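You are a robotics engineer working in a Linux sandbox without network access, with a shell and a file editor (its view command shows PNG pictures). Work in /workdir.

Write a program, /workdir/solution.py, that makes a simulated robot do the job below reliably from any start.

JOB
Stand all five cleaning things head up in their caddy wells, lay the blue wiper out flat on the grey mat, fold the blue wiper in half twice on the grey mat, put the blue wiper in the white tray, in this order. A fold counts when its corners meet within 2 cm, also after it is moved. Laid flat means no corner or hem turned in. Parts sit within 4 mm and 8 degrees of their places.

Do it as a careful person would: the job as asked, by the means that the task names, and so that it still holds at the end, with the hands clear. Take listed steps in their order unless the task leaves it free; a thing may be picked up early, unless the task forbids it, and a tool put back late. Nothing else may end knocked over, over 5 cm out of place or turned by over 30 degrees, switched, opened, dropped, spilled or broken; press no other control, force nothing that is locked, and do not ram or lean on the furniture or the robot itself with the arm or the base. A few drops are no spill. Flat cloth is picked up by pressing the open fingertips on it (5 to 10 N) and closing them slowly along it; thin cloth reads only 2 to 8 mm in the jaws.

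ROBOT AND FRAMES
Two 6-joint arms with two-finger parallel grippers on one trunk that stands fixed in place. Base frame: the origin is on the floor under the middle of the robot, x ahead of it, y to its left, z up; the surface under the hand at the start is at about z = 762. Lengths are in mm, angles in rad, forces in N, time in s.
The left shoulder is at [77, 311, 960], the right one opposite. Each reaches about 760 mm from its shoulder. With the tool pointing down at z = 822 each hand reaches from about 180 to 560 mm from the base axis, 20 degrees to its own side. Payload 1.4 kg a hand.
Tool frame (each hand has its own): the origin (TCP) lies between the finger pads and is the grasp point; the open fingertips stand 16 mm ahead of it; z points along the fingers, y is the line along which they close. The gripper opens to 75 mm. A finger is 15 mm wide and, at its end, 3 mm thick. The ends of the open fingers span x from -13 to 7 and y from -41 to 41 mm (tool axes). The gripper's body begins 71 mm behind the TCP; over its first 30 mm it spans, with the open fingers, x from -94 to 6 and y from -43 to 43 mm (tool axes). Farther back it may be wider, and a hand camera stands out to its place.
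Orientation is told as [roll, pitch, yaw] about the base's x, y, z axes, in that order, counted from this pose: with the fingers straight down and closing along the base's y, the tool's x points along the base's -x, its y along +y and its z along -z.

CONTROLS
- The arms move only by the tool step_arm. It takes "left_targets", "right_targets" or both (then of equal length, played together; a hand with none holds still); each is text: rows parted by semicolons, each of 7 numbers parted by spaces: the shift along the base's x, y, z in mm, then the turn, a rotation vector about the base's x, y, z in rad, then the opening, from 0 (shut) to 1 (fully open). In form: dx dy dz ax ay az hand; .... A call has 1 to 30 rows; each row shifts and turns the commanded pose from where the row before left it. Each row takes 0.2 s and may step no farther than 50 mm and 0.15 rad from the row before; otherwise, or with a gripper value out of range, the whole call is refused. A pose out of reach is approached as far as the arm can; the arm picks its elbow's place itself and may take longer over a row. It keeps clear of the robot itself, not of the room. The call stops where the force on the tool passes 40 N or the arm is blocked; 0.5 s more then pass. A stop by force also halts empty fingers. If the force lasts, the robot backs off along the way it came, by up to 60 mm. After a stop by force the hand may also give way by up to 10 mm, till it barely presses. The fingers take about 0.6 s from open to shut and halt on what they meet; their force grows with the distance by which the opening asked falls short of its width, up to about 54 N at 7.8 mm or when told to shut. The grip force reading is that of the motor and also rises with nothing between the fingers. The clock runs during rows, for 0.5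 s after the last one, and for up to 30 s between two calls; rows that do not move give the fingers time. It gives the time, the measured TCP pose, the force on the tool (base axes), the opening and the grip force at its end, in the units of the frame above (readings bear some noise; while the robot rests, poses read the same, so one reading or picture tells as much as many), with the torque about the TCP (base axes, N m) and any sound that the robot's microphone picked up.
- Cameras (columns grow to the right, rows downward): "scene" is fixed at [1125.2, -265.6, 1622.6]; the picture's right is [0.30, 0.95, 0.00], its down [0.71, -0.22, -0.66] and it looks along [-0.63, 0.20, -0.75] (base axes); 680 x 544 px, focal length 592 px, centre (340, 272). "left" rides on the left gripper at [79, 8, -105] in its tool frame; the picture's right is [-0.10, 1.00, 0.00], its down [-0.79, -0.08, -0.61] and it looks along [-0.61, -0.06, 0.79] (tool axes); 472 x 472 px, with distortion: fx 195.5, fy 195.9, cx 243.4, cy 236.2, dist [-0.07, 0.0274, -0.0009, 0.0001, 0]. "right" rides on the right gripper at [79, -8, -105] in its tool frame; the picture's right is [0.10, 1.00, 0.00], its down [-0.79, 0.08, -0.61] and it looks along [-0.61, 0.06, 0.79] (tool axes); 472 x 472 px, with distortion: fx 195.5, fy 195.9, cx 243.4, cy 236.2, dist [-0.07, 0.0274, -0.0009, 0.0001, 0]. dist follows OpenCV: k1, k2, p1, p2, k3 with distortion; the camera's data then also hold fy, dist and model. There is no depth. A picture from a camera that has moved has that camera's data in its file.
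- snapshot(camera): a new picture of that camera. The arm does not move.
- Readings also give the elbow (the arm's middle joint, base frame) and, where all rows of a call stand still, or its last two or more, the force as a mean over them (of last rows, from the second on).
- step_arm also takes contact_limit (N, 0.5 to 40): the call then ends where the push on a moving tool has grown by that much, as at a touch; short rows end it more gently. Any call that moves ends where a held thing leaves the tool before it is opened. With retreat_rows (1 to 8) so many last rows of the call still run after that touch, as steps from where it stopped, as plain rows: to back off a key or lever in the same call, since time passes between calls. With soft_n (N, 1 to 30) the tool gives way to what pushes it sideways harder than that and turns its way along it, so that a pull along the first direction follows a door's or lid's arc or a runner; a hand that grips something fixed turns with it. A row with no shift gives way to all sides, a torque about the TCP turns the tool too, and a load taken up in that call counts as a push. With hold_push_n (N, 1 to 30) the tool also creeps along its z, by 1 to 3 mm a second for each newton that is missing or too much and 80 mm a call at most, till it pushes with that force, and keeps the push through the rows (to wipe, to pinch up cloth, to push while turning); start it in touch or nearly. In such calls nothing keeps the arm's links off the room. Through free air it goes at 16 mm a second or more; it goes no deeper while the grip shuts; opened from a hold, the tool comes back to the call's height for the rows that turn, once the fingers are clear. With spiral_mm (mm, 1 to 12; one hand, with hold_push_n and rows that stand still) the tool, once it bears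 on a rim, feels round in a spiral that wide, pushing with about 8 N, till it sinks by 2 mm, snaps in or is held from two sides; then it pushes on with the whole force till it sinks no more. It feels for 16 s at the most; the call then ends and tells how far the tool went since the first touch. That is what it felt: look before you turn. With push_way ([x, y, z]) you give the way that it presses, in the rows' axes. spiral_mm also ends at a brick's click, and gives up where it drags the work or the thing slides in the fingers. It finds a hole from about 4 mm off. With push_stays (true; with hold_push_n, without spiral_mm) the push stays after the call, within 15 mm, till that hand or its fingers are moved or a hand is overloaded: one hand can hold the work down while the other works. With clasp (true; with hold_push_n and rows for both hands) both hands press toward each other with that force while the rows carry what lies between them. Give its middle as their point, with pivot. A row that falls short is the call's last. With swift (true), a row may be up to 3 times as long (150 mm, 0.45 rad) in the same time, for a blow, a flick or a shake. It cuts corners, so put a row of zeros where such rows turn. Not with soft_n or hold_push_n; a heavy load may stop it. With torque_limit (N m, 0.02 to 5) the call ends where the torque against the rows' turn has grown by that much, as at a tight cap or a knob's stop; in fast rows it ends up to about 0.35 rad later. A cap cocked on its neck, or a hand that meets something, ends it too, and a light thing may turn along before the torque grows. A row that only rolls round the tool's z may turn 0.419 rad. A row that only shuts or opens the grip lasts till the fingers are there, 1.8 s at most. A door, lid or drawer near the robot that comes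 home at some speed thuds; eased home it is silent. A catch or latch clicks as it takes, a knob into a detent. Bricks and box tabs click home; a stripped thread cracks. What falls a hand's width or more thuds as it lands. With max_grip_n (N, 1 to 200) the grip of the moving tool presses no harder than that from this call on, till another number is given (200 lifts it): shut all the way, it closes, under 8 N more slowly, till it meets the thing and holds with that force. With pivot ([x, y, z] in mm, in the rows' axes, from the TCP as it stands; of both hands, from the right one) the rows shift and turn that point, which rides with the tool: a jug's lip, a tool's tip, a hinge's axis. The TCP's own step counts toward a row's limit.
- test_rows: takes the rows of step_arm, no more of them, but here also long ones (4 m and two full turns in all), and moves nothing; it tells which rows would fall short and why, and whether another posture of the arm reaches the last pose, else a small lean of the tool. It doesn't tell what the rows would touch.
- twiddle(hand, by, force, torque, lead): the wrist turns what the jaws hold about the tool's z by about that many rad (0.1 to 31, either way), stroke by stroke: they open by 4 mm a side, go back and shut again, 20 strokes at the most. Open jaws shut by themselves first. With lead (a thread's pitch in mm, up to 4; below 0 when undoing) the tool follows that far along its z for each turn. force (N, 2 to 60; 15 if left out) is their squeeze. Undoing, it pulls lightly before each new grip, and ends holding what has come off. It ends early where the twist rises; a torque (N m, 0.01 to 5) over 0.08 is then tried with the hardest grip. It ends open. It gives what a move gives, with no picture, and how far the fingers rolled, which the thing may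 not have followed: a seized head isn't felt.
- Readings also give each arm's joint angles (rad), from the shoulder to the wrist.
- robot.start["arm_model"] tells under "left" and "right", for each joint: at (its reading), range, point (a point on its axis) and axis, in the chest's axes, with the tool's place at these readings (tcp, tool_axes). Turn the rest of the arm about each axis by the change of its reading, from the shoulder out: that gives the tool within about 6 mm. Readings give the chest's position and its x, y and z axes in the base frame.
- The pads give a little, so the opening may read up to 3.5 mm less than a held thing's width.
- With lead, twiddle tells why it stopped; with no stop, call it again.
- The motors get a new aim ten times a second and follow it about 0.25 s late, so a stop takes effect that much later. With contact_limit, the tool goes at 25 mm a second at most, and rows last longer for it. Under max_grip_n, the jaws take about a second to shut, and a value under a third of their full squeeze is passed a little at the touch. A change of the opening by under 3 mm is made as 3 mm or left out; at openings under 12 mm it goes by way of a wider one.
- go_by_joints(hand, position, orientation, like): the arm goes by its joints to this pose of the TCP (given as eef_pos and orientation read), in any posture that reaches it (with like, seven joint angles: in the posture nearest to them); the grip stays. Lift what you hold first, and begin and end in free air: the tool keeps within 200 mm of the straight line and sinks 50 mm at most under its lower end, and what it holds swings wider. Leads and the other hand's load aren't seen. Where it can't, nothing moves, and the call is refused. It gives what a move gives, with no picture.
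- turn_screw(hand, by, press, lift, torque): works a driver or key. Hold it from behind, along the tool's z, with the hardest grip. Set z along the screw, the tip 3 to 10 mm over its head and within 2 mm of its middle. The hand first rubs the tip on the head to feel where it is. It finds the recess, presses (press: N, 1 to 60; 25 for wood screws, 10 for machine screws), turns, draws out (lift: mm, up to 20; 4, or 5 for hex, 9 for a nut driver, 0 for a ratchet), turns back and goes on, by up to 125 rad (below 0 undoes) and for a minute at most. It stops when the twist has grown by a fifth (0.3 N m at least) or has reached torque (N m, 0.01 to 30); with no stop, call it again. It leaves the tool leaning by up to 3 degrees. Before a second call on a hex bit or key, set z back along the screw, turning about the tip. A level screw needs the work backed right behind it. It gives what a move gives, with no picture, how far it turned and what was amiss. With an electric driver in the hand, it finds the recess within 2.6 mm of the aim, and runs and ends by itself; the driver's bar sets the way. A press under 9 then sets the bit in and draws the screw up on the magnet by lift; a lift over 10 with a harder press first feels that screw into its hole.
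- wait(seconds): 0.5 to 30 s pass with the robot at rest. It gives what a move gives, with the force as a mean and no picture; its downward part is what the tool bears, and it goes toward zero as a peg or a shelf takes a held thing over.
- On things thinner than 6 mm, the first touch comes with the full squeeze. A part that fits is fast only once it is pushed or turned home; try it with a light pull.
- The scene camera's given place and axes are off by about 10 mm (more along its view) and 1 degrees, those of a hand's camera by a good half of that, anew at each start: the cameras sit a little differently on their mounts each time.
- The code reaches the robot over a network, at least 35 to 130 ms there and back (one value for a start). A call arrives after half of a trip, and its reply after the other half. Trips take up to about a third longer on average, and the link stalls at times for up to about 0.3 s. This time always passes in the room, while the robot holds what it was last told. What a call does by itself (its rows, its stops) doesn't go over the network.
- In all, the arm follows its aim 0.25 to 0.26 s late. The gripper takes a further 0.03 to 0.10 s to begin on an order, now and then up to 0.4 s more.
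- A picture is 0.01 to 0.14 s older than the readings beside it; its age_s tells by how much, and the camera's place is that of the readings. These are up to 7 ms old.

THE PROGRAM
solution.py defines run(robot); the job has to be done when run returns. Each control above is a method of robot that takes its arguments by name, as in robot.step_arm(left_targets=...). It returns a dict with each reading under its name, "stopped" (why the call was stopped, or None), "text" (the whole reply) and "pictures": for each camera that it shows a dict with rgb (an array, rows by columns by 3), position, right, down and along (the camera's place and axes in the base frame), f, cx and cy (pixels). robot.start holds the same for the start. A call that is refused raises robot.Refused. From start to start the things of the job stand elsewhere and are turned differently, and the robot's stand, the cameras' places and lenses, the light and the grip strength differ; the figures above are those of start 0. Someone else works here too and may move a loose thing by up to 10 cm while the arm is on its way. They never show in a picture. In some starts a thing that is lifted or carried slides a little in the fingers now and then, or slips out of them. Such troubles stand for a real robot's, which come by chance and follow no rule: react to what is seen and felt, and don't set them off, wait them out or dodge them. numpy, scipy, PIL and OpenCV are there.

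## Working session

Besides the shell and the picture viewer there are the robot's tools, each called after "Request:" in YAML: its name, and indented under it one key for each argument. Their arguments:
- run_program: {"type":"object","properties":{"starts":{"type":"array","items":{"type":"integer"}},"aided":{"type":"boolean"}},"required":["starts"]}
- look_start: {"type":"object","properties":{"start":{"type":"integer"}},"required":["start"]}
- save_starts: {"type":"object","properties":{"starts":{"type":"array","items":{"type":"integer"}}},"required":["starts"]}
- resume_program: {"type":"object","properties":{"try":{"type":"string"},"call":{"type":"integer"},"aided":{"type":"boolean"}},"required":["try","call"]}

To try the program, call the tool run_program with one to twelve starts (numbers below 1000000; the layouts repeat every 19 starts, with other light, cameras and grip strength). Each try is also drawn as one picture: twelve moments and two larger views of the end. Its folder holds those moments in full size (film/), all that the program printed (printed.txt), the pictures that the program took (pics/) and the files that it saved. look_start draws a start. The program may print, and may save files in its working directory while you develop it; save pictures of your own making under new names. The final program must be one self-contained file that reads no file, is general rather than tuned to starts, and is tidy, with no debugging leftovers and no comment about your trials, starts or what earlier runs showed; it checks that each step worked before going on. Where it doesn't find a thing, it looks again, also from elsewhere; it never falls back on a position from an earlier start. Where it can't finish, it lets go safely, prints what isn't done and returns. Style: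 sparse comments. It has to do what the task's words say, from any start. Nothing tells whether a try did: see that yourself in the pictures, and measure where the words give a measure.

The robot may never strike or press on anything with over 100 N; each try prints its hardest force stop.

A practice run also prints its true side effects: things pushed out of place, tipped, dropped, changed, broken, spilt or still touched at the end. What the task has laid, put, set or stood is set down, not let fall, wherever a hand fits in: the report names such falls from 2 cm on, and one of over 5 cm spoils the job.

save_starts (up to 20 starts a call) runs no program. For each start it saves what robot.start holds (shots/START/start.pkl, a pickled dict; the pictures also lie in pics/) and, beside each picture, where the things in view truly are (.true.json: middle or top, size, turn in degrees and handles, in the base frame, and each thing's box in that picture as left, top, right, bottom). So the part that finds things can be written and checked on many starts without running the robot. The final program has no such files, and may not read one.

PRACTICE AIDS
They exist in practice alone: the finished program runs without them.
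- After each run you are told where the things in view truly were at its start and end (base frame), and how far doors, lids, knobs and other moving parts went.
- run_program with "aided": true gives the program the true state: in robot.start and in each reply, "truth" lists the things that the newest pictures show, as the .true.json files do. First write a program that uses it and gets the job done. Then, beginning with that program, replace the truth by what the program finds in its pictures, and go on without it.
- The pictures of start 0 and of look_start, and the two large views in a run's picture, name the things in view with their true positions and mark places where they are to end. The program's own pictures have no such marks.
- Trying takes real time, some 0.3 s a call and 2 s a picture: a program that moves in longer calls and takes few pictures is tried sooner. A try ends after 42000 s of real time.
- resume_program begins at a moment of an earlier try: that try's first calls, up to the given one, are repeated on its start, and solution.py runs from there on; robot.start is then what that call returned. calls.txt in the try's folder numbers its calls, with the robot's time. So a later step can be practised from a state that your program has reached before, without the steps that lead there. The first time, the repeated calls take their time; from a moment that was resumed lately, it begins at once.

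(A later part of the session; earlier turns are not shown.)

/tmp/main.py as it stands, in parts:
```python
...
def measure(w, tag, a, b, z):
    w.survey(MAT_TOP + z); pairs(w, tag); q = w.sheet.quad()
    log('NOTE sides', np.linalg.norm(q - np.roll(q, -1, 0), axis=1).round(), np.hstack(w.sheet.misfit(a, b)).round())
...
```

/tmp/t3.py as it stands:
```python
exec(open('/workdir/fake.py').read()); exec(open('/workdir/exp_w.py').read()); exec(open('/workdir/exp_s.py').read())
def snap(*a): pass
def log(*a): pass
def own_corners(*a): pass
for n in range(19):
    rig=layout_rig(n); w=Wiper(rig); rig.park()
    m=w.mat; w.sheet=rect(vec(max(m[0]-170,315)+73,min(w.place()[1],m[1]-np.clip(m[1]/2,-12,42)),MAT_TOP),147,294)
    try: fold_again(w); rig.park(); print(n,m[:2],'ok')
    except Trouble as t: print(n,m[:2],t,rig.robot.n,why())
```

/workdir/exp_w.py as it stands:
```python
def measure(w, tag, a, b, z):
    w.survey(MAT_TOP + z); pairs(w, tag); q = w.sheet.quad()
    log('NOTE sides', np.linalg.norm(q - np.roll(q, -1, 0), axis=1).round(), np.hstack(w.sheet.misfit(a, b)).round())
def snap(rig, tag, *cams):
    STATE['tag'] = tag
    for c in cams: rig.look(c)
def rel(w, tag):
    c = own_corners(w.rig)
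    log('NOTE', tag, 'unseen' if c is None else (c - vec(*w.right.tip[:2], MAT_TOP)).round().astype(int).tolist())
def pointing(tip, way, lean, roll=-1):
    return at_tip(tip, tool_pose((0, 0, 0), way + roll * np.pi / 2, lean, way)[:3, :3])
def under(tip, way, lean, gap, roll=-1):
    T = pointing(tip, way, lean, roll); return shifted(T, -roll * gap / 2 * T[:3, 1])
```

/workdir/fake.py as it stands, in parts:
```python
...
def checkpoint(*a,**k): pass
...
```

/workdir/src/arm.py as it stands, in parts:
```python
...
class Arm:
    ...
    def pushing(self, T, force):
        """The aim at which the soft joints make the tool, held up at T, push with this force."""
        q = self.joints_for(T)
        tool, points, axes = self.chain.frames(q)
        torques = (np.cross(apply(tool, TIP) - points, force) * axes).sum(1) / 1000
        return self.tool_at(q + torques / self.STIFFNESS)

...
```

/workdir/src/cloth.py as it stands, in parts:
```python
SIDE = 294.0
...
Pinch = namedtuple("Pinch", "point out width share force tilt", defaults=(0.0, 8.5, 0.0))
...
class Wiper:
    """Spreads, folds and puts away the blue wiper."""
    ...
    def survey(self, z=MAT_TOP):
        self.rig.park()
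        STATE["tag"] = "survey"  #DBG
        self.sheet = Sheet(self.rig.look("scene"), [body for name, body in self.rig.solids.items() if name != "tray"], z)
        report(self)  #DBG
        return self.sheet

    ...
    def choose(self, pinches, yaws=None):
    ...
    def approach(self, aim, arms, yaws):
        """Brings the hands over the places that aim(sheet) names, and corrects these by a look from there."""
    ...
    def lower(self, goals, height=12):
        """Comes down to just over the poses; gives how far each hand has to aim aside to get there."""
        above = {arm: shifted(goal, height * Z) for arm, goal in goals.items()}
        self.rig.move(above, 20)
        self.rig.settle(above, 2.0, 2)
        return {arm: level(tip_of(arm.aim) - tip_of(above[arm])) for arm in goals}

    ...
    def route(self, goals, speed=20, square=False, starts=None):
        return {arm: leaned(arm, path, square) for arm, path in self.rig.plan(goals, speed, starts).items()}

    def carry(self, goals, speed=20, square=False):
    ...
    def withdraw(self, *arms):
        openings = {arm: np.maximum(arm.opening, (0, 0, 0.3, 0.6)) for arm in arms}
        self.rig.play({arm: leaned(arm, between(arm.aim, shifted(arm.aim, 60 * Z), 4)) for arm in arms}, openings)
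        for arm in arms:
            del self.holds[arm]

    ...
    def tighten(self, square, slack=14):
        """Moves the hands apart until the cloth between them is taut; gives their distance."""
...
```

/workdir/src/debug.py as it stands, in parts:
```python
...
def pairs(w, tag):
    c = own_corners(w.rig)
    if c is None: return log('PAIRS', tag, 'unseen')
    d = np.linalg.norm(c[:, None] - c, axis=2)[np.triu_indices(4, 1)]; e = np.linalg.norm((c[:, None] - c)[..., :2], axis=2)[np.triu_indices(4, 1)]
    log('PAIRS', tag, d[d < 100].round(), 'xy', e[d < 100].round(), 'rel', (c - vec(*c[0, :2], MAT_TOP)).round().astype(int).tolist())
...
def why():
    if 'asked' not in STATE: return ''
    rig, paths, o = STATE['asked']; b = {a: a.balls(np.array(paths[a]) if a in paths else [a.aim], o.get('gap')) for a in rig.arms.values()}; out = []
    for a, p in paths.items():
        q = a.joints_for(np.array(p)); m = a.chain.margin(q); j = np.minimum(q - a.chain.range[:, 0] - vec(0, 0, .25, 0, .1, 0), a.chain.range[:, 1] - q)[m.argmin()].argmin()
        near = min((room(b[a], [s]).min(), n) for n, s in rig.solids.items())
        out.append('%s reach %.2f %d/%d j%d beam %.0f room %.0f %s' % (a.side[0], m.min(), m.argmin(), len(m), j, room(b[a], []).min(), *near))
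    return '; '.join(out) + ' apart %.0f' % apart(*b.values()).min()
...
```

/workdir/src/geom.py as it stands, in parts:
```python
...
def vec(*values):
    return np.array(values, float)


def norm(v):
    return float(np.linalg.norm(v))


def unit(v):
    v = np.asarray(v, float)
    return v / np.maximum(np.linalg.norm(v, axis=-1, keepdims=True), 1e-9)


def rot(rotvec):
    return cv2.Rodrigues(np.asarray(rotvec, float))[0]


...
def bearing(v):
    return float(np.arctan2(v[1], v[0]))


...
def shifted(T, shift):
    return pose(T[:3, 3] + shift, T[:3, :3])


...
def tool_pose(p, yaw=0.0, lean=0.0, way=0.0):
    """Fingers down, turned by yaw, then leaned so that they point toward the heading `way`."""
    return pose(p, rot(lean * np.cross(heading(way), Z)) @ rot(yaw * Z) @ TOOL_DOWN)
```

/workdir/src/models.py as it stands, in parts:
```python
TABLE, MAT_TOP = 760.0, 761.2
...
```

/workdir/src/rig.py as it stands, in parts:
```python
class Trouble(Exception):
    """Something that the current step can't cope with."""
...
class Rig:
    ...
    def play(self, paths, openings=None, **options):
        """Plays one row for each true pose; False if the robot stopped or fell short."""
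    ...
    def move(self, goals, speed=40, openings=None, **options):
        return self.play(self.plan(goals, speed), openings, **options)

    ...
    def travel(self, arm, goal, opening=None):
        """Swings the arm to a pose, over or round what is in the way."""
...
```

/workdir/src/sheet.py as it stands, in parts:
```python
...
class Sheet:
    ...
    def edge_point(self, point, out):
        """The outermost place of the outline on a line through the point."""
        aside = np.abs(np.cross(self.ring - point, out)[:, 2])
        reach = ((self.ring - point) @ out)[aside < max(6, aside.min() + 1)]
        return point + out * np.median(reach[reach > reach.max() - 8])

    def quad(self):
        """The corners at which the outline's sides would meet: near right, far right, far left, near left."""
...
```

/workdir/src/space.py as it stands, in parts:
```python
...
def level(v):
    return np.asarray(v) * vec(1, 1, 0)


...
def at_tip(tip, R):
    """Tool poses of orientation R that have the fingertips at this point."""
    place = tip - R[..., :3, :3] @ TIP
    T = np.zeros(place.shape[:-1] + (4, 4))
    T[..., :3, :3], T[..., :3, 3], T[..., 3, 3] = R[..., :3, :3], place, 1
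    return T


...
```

View /workdir/v/a.png

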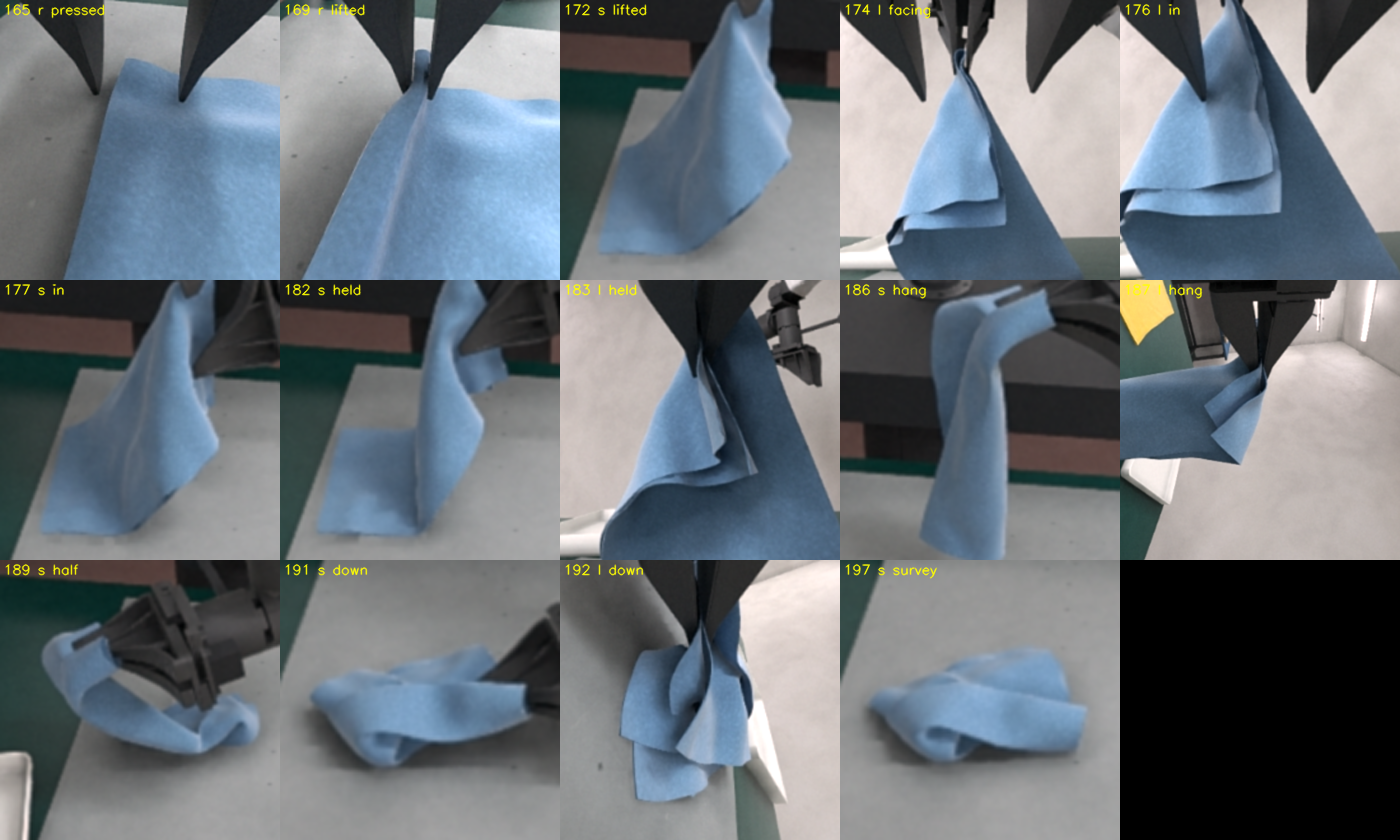

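```bash
cd /workdir; cat sf.py; for s in 3 4 5 7 8 12 14 16 17; do echo "== $s"; grep -h "PAIRS" runs/057_start$s/dbg.txt | cut -d' ' -f4- | cut -c1-150; done
```

```text
exec(open('dev.py').read())
# sf.py size 'run_start,...' 'tag:cam:k,...' : chosen pictures after the last ridge lay; negative k counts from the end
ims=[]; S=int(sys.argv[1]); spec=[s.split(':') for s in sys.argv[3].split(',')]
for run in sys.argv[2].split(','):
    D=load_run('runs/'+run.replace('_','_start')); cps=sorted(glob.glob('runs/'+run.replace('_','_start')+'/cp_*'+os.environ.get('CP','half')+'.pkl'))
    n0=int(os.path.basename(cps[-1])[3:7]) if cps else 0
    for tag,cam,k in spec:
        es=[e for e in D['log'] if e['cam'][0]==cam and e['tag']==tag and e['n']>=n0]
        if not -len(es)<=int(k)<len(es): ims.append(np.zeros((S,S,3),np.uint8)); continue
        e=es[int(k)]; v=view_of(e); w=tdict(e['truth'] or []).get('blue wiper')
        P=v.project(fixed_of(D,np.array(w['own_corners']))) if w else np.array([[300,200]])
        if cam=='s': c=(v.project(fixed_of(D,np.array(w['centre']))) if w else P[0]).astype(int); h=int(np.clip(np.abs(P-c).max()+14,48,150))
        else: c=v.project(tip_of(e['tools'][e['cam']])).astype(int)+[0,15]; h=int(os.environ.get('H',100))
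        c=np.clip(c,h,[v.width-h,v.height-h]); im=cv2.resize(np.clip(v.image[c[1]-h:c[1]+h,c[0]-h:c[0]+h]*1.2,0,255).astype(np.uint8),(S,S),interpolation=cv2.INTER_CUBIC)
        Q=(P-c+h)*S/2/h
        if cam!='s': im=np.ascontiguousarray(im[::-1,::-1]); Q=S-Q
        for j,q in enumerate(Q): dots(im,q,(255,0,0),r=1); text(im,j,np.clip(q+3,-99,999),(255,60,60),0.35)
        text(im,f"{run[4:]} #{e['n']} {tag}",sc=0.4); ims.append(im)
save('a',grid(ims,len(spec)))
== 3
half [4. 9.] xy [4. 9.] rel [[0, 0, 2], [2, -3, 2], [3, -285, 5], [-5, -289, 2]]
quarter [15. 18. 18. 33. 31. 11.] xy [ 8. 14. 13. 22. 18. 11.] rel [[0, 0, 15], [-8, 0, 28], [13, -5, 3], [5, -12, 2]]
patted [13. 17. 13. 28. 24. 11.] xy [ 8. 15. 10. 21. 12. 11.] rel [[0, 0, 11], [-6, -5, 22], [15, -2, 3], [6, -8, 2]]
tray [18.  7.] xy [17.  4.] rel [[0, 0, 30], [-17, 4, 27], [170, -189, 11], [170, -185, 5]]
== 4
half [5. 4.] xy [4. 3.] rel [[0, 0, 2], [2, -4, 3], [4, -292, 4], [1, -291, 2]]
quarter [13. 11.  8. 23. 19.  7.] xy [13.  9.  3. 22. 16.  6.] rel [[0, 0, 10], [-5, -12, 12], [6, 7, 4], [2, 2, 2]]
patted [12. 10.  7. 22. 17.  6.] xy [12. 10.  4. 22. 17.  6.] rel [[0, 0, 7], [-5, -11, 7], [6, 8, 4], [2, 4, 2]]
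tray [ 6. 16. 32. 19. 37. 18.] xy [ 5. 13. 31. 18. 36. 18.] rel [[0, 0, 15], [-2, -5, 12], [6, 11, 5], [13, 28, 5]]
== 5
half [6. 5.] xy [6. 4.] rel [[0, 0, 2], [0, 6, 2], [-5, -285, 5], [-9, -287, 2]]
quarter [17. 13. 18. 14. 12.  6.] xy [16.  9. 14.  9.  2.  6.] rel [[0, 0, 13], [-4, -16, 14], [1, -9, 3], [-3, -14, 2]]
patted [15.  7. 12. 13. 10.  6.] xy [14.  6. 11.  9.  3.  6.] rel [[0, 0, 7], [-3, -14, 12], [1, -6, 3], [-3, -11, 2]]
tray [13. 15. 13. 16. 17. 14.] xy [12. 15.  8. 15.  5. 11.] rel [[0, 0, 16], [1, -12, 21], [14, -5, 14], [3, -7, 5]]
== 7
half [4. 7.] xy [4. 6.] rel [[0, 0, 3], [1, -4, 3], [9, -288, 3], [3, -290, 0]]
quarter [14.  9. 12. 16. 16.  6.] xy [14.  3.  7. 11.  8.  5.] rel [[0, 0, 11], [-5, -13, 15], [0, -3, 3], [-5, -5, 1]]
patted [14.  4.  9. 13. 11.  6.] xy [14.  2.  6. 12.  9.  5.] rel [[0, 0, 7], [-5, -13, 8], [0, -2, 4], [-5, -4, 1]]
tray [ 8.  6. 14.  9. 19. 10.] xy [8. 4. 4. 6. 9. 3.] rel [[0, 0, 18], [3, -7, 21], [4, -1, 14], [3, 2, 4]]
== 8
half [4. 6.] xy [4. 6.] rel [[0, 0, 2], [-2, 292, 2], [3, 289, 2], [-2, -3, 2]]
quarter [61. 42.  4. 19. 61. 43.] xy [51. 35.  3. 17. 54. 38.] rel [[0, 0, 2], [-13, 49, 35], [-5, 35, 25], [-1, -3, 5]]
patted [57. 42.  4. 15. 58. 43.] xy [55. 40.  2. 15. 57. 42.] rel [[0, 0, 2], [-3, 55, 17], [-1, 40, 16], [-1, -2, 5]]
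tray [52. 41. 20. 14. 38. 24.] xy [47. 35. 16. 14. 36. 23.] rel [[0, 0, 5], [-19, 43, 28], [-19, 29, 26], [-14, 7, 17]]
== 12
half [ 3. 10.] xy [ 3. 10.] rel [[0, 0, 3], [-3, 289, 3], [-12, 293, 2], [-3, -1, 2]]
quarter [34. 30.  3. 11. 32. 27.] xy [34. 28.  3. 10. 32. 26.] rel [[0, 0, 3], [-13, -31, 7], [-18, -22, 11], [-3, -1, 2]]
patted [34. 30.  4. 10. 32. 27.] xy [34. 30.  4.  9. 32. 27.] rel [[0, 0, 3], [-14, -31, 5], [-19, -23, 8], [-4, -1, 2]]
tray [18. 22. 17.] xy [13.  7. 15.] rel [[0, 0, 10], [7, -11, 22], [-6, -4, 31], [-104, 217, 2]]
== 14
half [ 7. 23.] xy [ 7. 23.] rel [[0, 0, 2], [1, -7, 3], [-4, -297, 5], [-10, -275, 2]]
quarter [16.  9. 17. 24. 29. 16.] xy [16.  8. 16. 24. 28. 16.] rel [[0, 0, 8], [-6, -15, 7], [5, 6, 3], [-9, 13, 1]]
patted [15. 10. 17. 24. 28. 15.] xy [15.  8. 16. 23. 28. 15.] rel [[0, 0, 8], [-6, -14, 6], [6, 6, 3], [-7, 14, 1]]
tray [20. 10. 15.] xy [20.  6. 14.] rel [[0, 0, 12], [-6, -19, 9], [-4, -5, 4], [-91, 214, 2]]
== 16
half [8. 2.] xy [8. 1.] rel [[0, 0, 5], [6, 289, 3], [5, 288, 2], [-6, -5, 2]]
quarter [22.  9.  9. 18. 18. 14.] xy [15.  4.  9. 16.  6. 10.] rel [[0, 0, 3], [-10, -11, 19], [-3, 3, 11], [-6, -7, 2]]
patted [18.  4.  9. 17. 10.  9.] xy [17.  3.  9. 17.  9.  8.] rel [[0, 0, 3], [-10, -14, 7], [-3, 1, 6], [-5, -7, 2]]
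tray [15. 14. 10.] xy [13. 13. 10.] rel [[0, 0, 12], [-9, -10, 18], [-13, -1, 17], [-79, 127, 6]]
== 17
half [25.  3.] xy [25.  3.] rel [[0, 0, 6], [-16, -19, 2], [11, -296, 2], [12, -293, 2]]
```

```bash
cd /workdir
cat > exp_t.py <<'EOF'
def tilted(tip, tilt, way=X, lean=0):
    return at_tip(tip, rot(tilt * way) @ tool_pose((0, 0, 0), bearing(way), lean, bearing(way))[:3, :3])
def midline(sheet):
    q = sheet.quad(); near, far = (q[0] + q[3]) / 2, (q[1] + q[2]) / 2; way = unit(far - near)
    return sheet.edge_point(near, -way), sheet.edge_point(far, way), way
def fold_again(w):
    rig, L, R = w.rig, w.left, w.right
    def hem(sheet):
        near, far, way = midline(sheet); return {R: Pinch(far - 6 * way, np.cross(Z, way), 44)}
    pinches, poses = w.approach(hem, [R], {R: 0.0}); near, far, way = midline(w.sheet)
    T = shifted(poses[R][1], -10 * way); lag = w.lower({R: T})[R]
    rig.move({R: [shifted(T, lag), shifted(R.pushing(T, -5 * Z), lag)]}, 8); start = R.tip; snap(rig, 'pressed', 'right')
    rig.move({R: shifted(R.pushing(shifted(T, -BACK * way), -5 * Z - 4 * way), lag)}, 5); snap(rig, 'dragged', 'right'); log('NOTE dragged', R.tip - start, R.force)
    rig.move({R: shifted(T, -BACK * way + 25 * Z)}, 10); snap(rig, 'off', 'right', 'scene')
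    w.pinch(pinches, poses); snap(rig, 'lifted', 'scene')
    w.carry({R: tilted(pinches[R].point + 24 * Z, 1.0, way)}, 12)
    pinch = Pinch(near + 7 * way, np.cross(Z, way), 44); poses = w.choose({L: pinch}, {L: 0.0})
    if not poses: raise Trouble('no stance')
    rig.travel(L, poses[L][0], 44 / 75); snap(rig, 'hover', 'left', 'scene'); w.pinch({L: pinch}, poses)
    span = norm(L.tip - R.tip); middle = level(L.tip + R.tip) / 2 + MAT_TOP * Z
    def both(spot, tilt, way=X):
        return {L: tilted(spot - span / 2 * way, tilt - 1.0, way, 0.1), R: tilted(spot + span / 2 * way, tilt, way)}
    join = lambda poses: {arm: [p[arm] for p in poses] for arm in (L, R)}
    w.carry(join([both(middle + 50 * Z, 0.5, way), both(middle + 145 * Z, 0.5)]), 15); snap(rig, 'hang', 'scene')
    span = w.tighten(False, 7) + 2; snap(rig, 'hang', 'scene')
    end = vec(max(300, w.mat[0] - 175) + span / 2, -70, MAT_TOP); drop, drag = 127, 80
    steps = ((drop + drag - 10, drop + 12, 0.6), (drop + drag - 80, drop - 21, 0.6), (drag - 25, 40, 0.8), (drag - 55, 22, 1.0), (0, 12, 1.0))
    path = [both(end + vec(0, back, z), tilt) for back, z, tilt in steps]
    w.carry(join(path[:1]), 18); w.carry(join(path[1:3]), 15); snap(rig, 'touch', 'scene'); w.carry(join(path[3:]), 15); snap(rig, 'down', 'scene', 'right', 'left')
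    rig.play(w.route({L: [L.aim, shifted(L.aim, vec(-10, 0, 35))], R: [R.aim, shifted(R.aim, vec(10, -35, 3))]}, 8), {L: 0.25, R: 0.25})
    w.withdraw(L, R)
BACK = 16
def main(rig):
    w = Wiper(rig); w.survey(MAT_TOP + 2); pairs(w, 'half')
    try: fold_again(w)
    except Trouble as t: log('TROUBLE', t, why()); return
    measure(w, 'quarter', SIDE / 2, SIDE / 2, 4); checkpoint(rig, 'quarter')
EOF
sed -i 's/exp_s.py/exp_t.py/; s/rig=layout_rig(n); /rig=layout_rig(n); rig.robot.taut=130; /' /tmp/t3.py; python3 /tmp/t3.py
```

```text
0 [455. -50.] ok
1 [ 455. -100.] ok
2 [405. -50.] ok
3 [405.  50.] ok
4 [505.  50.] ok
5 [505.   0.] ok
6 [405.   0.] ok
7 [405. 100.] ok
8 [455.  50.] ok
9 [455. 100.] ok
10 [455.   0.] ok
11 [405.   0.] ok
12 [405.  50.] ok
13 [505.   0.] ok
14 [405.  50.] ok
15 [455.  50.] ok
16 [ 505. -100.] ok
17 [405. -50.] ok
18 [ 455. -100.] ok
```

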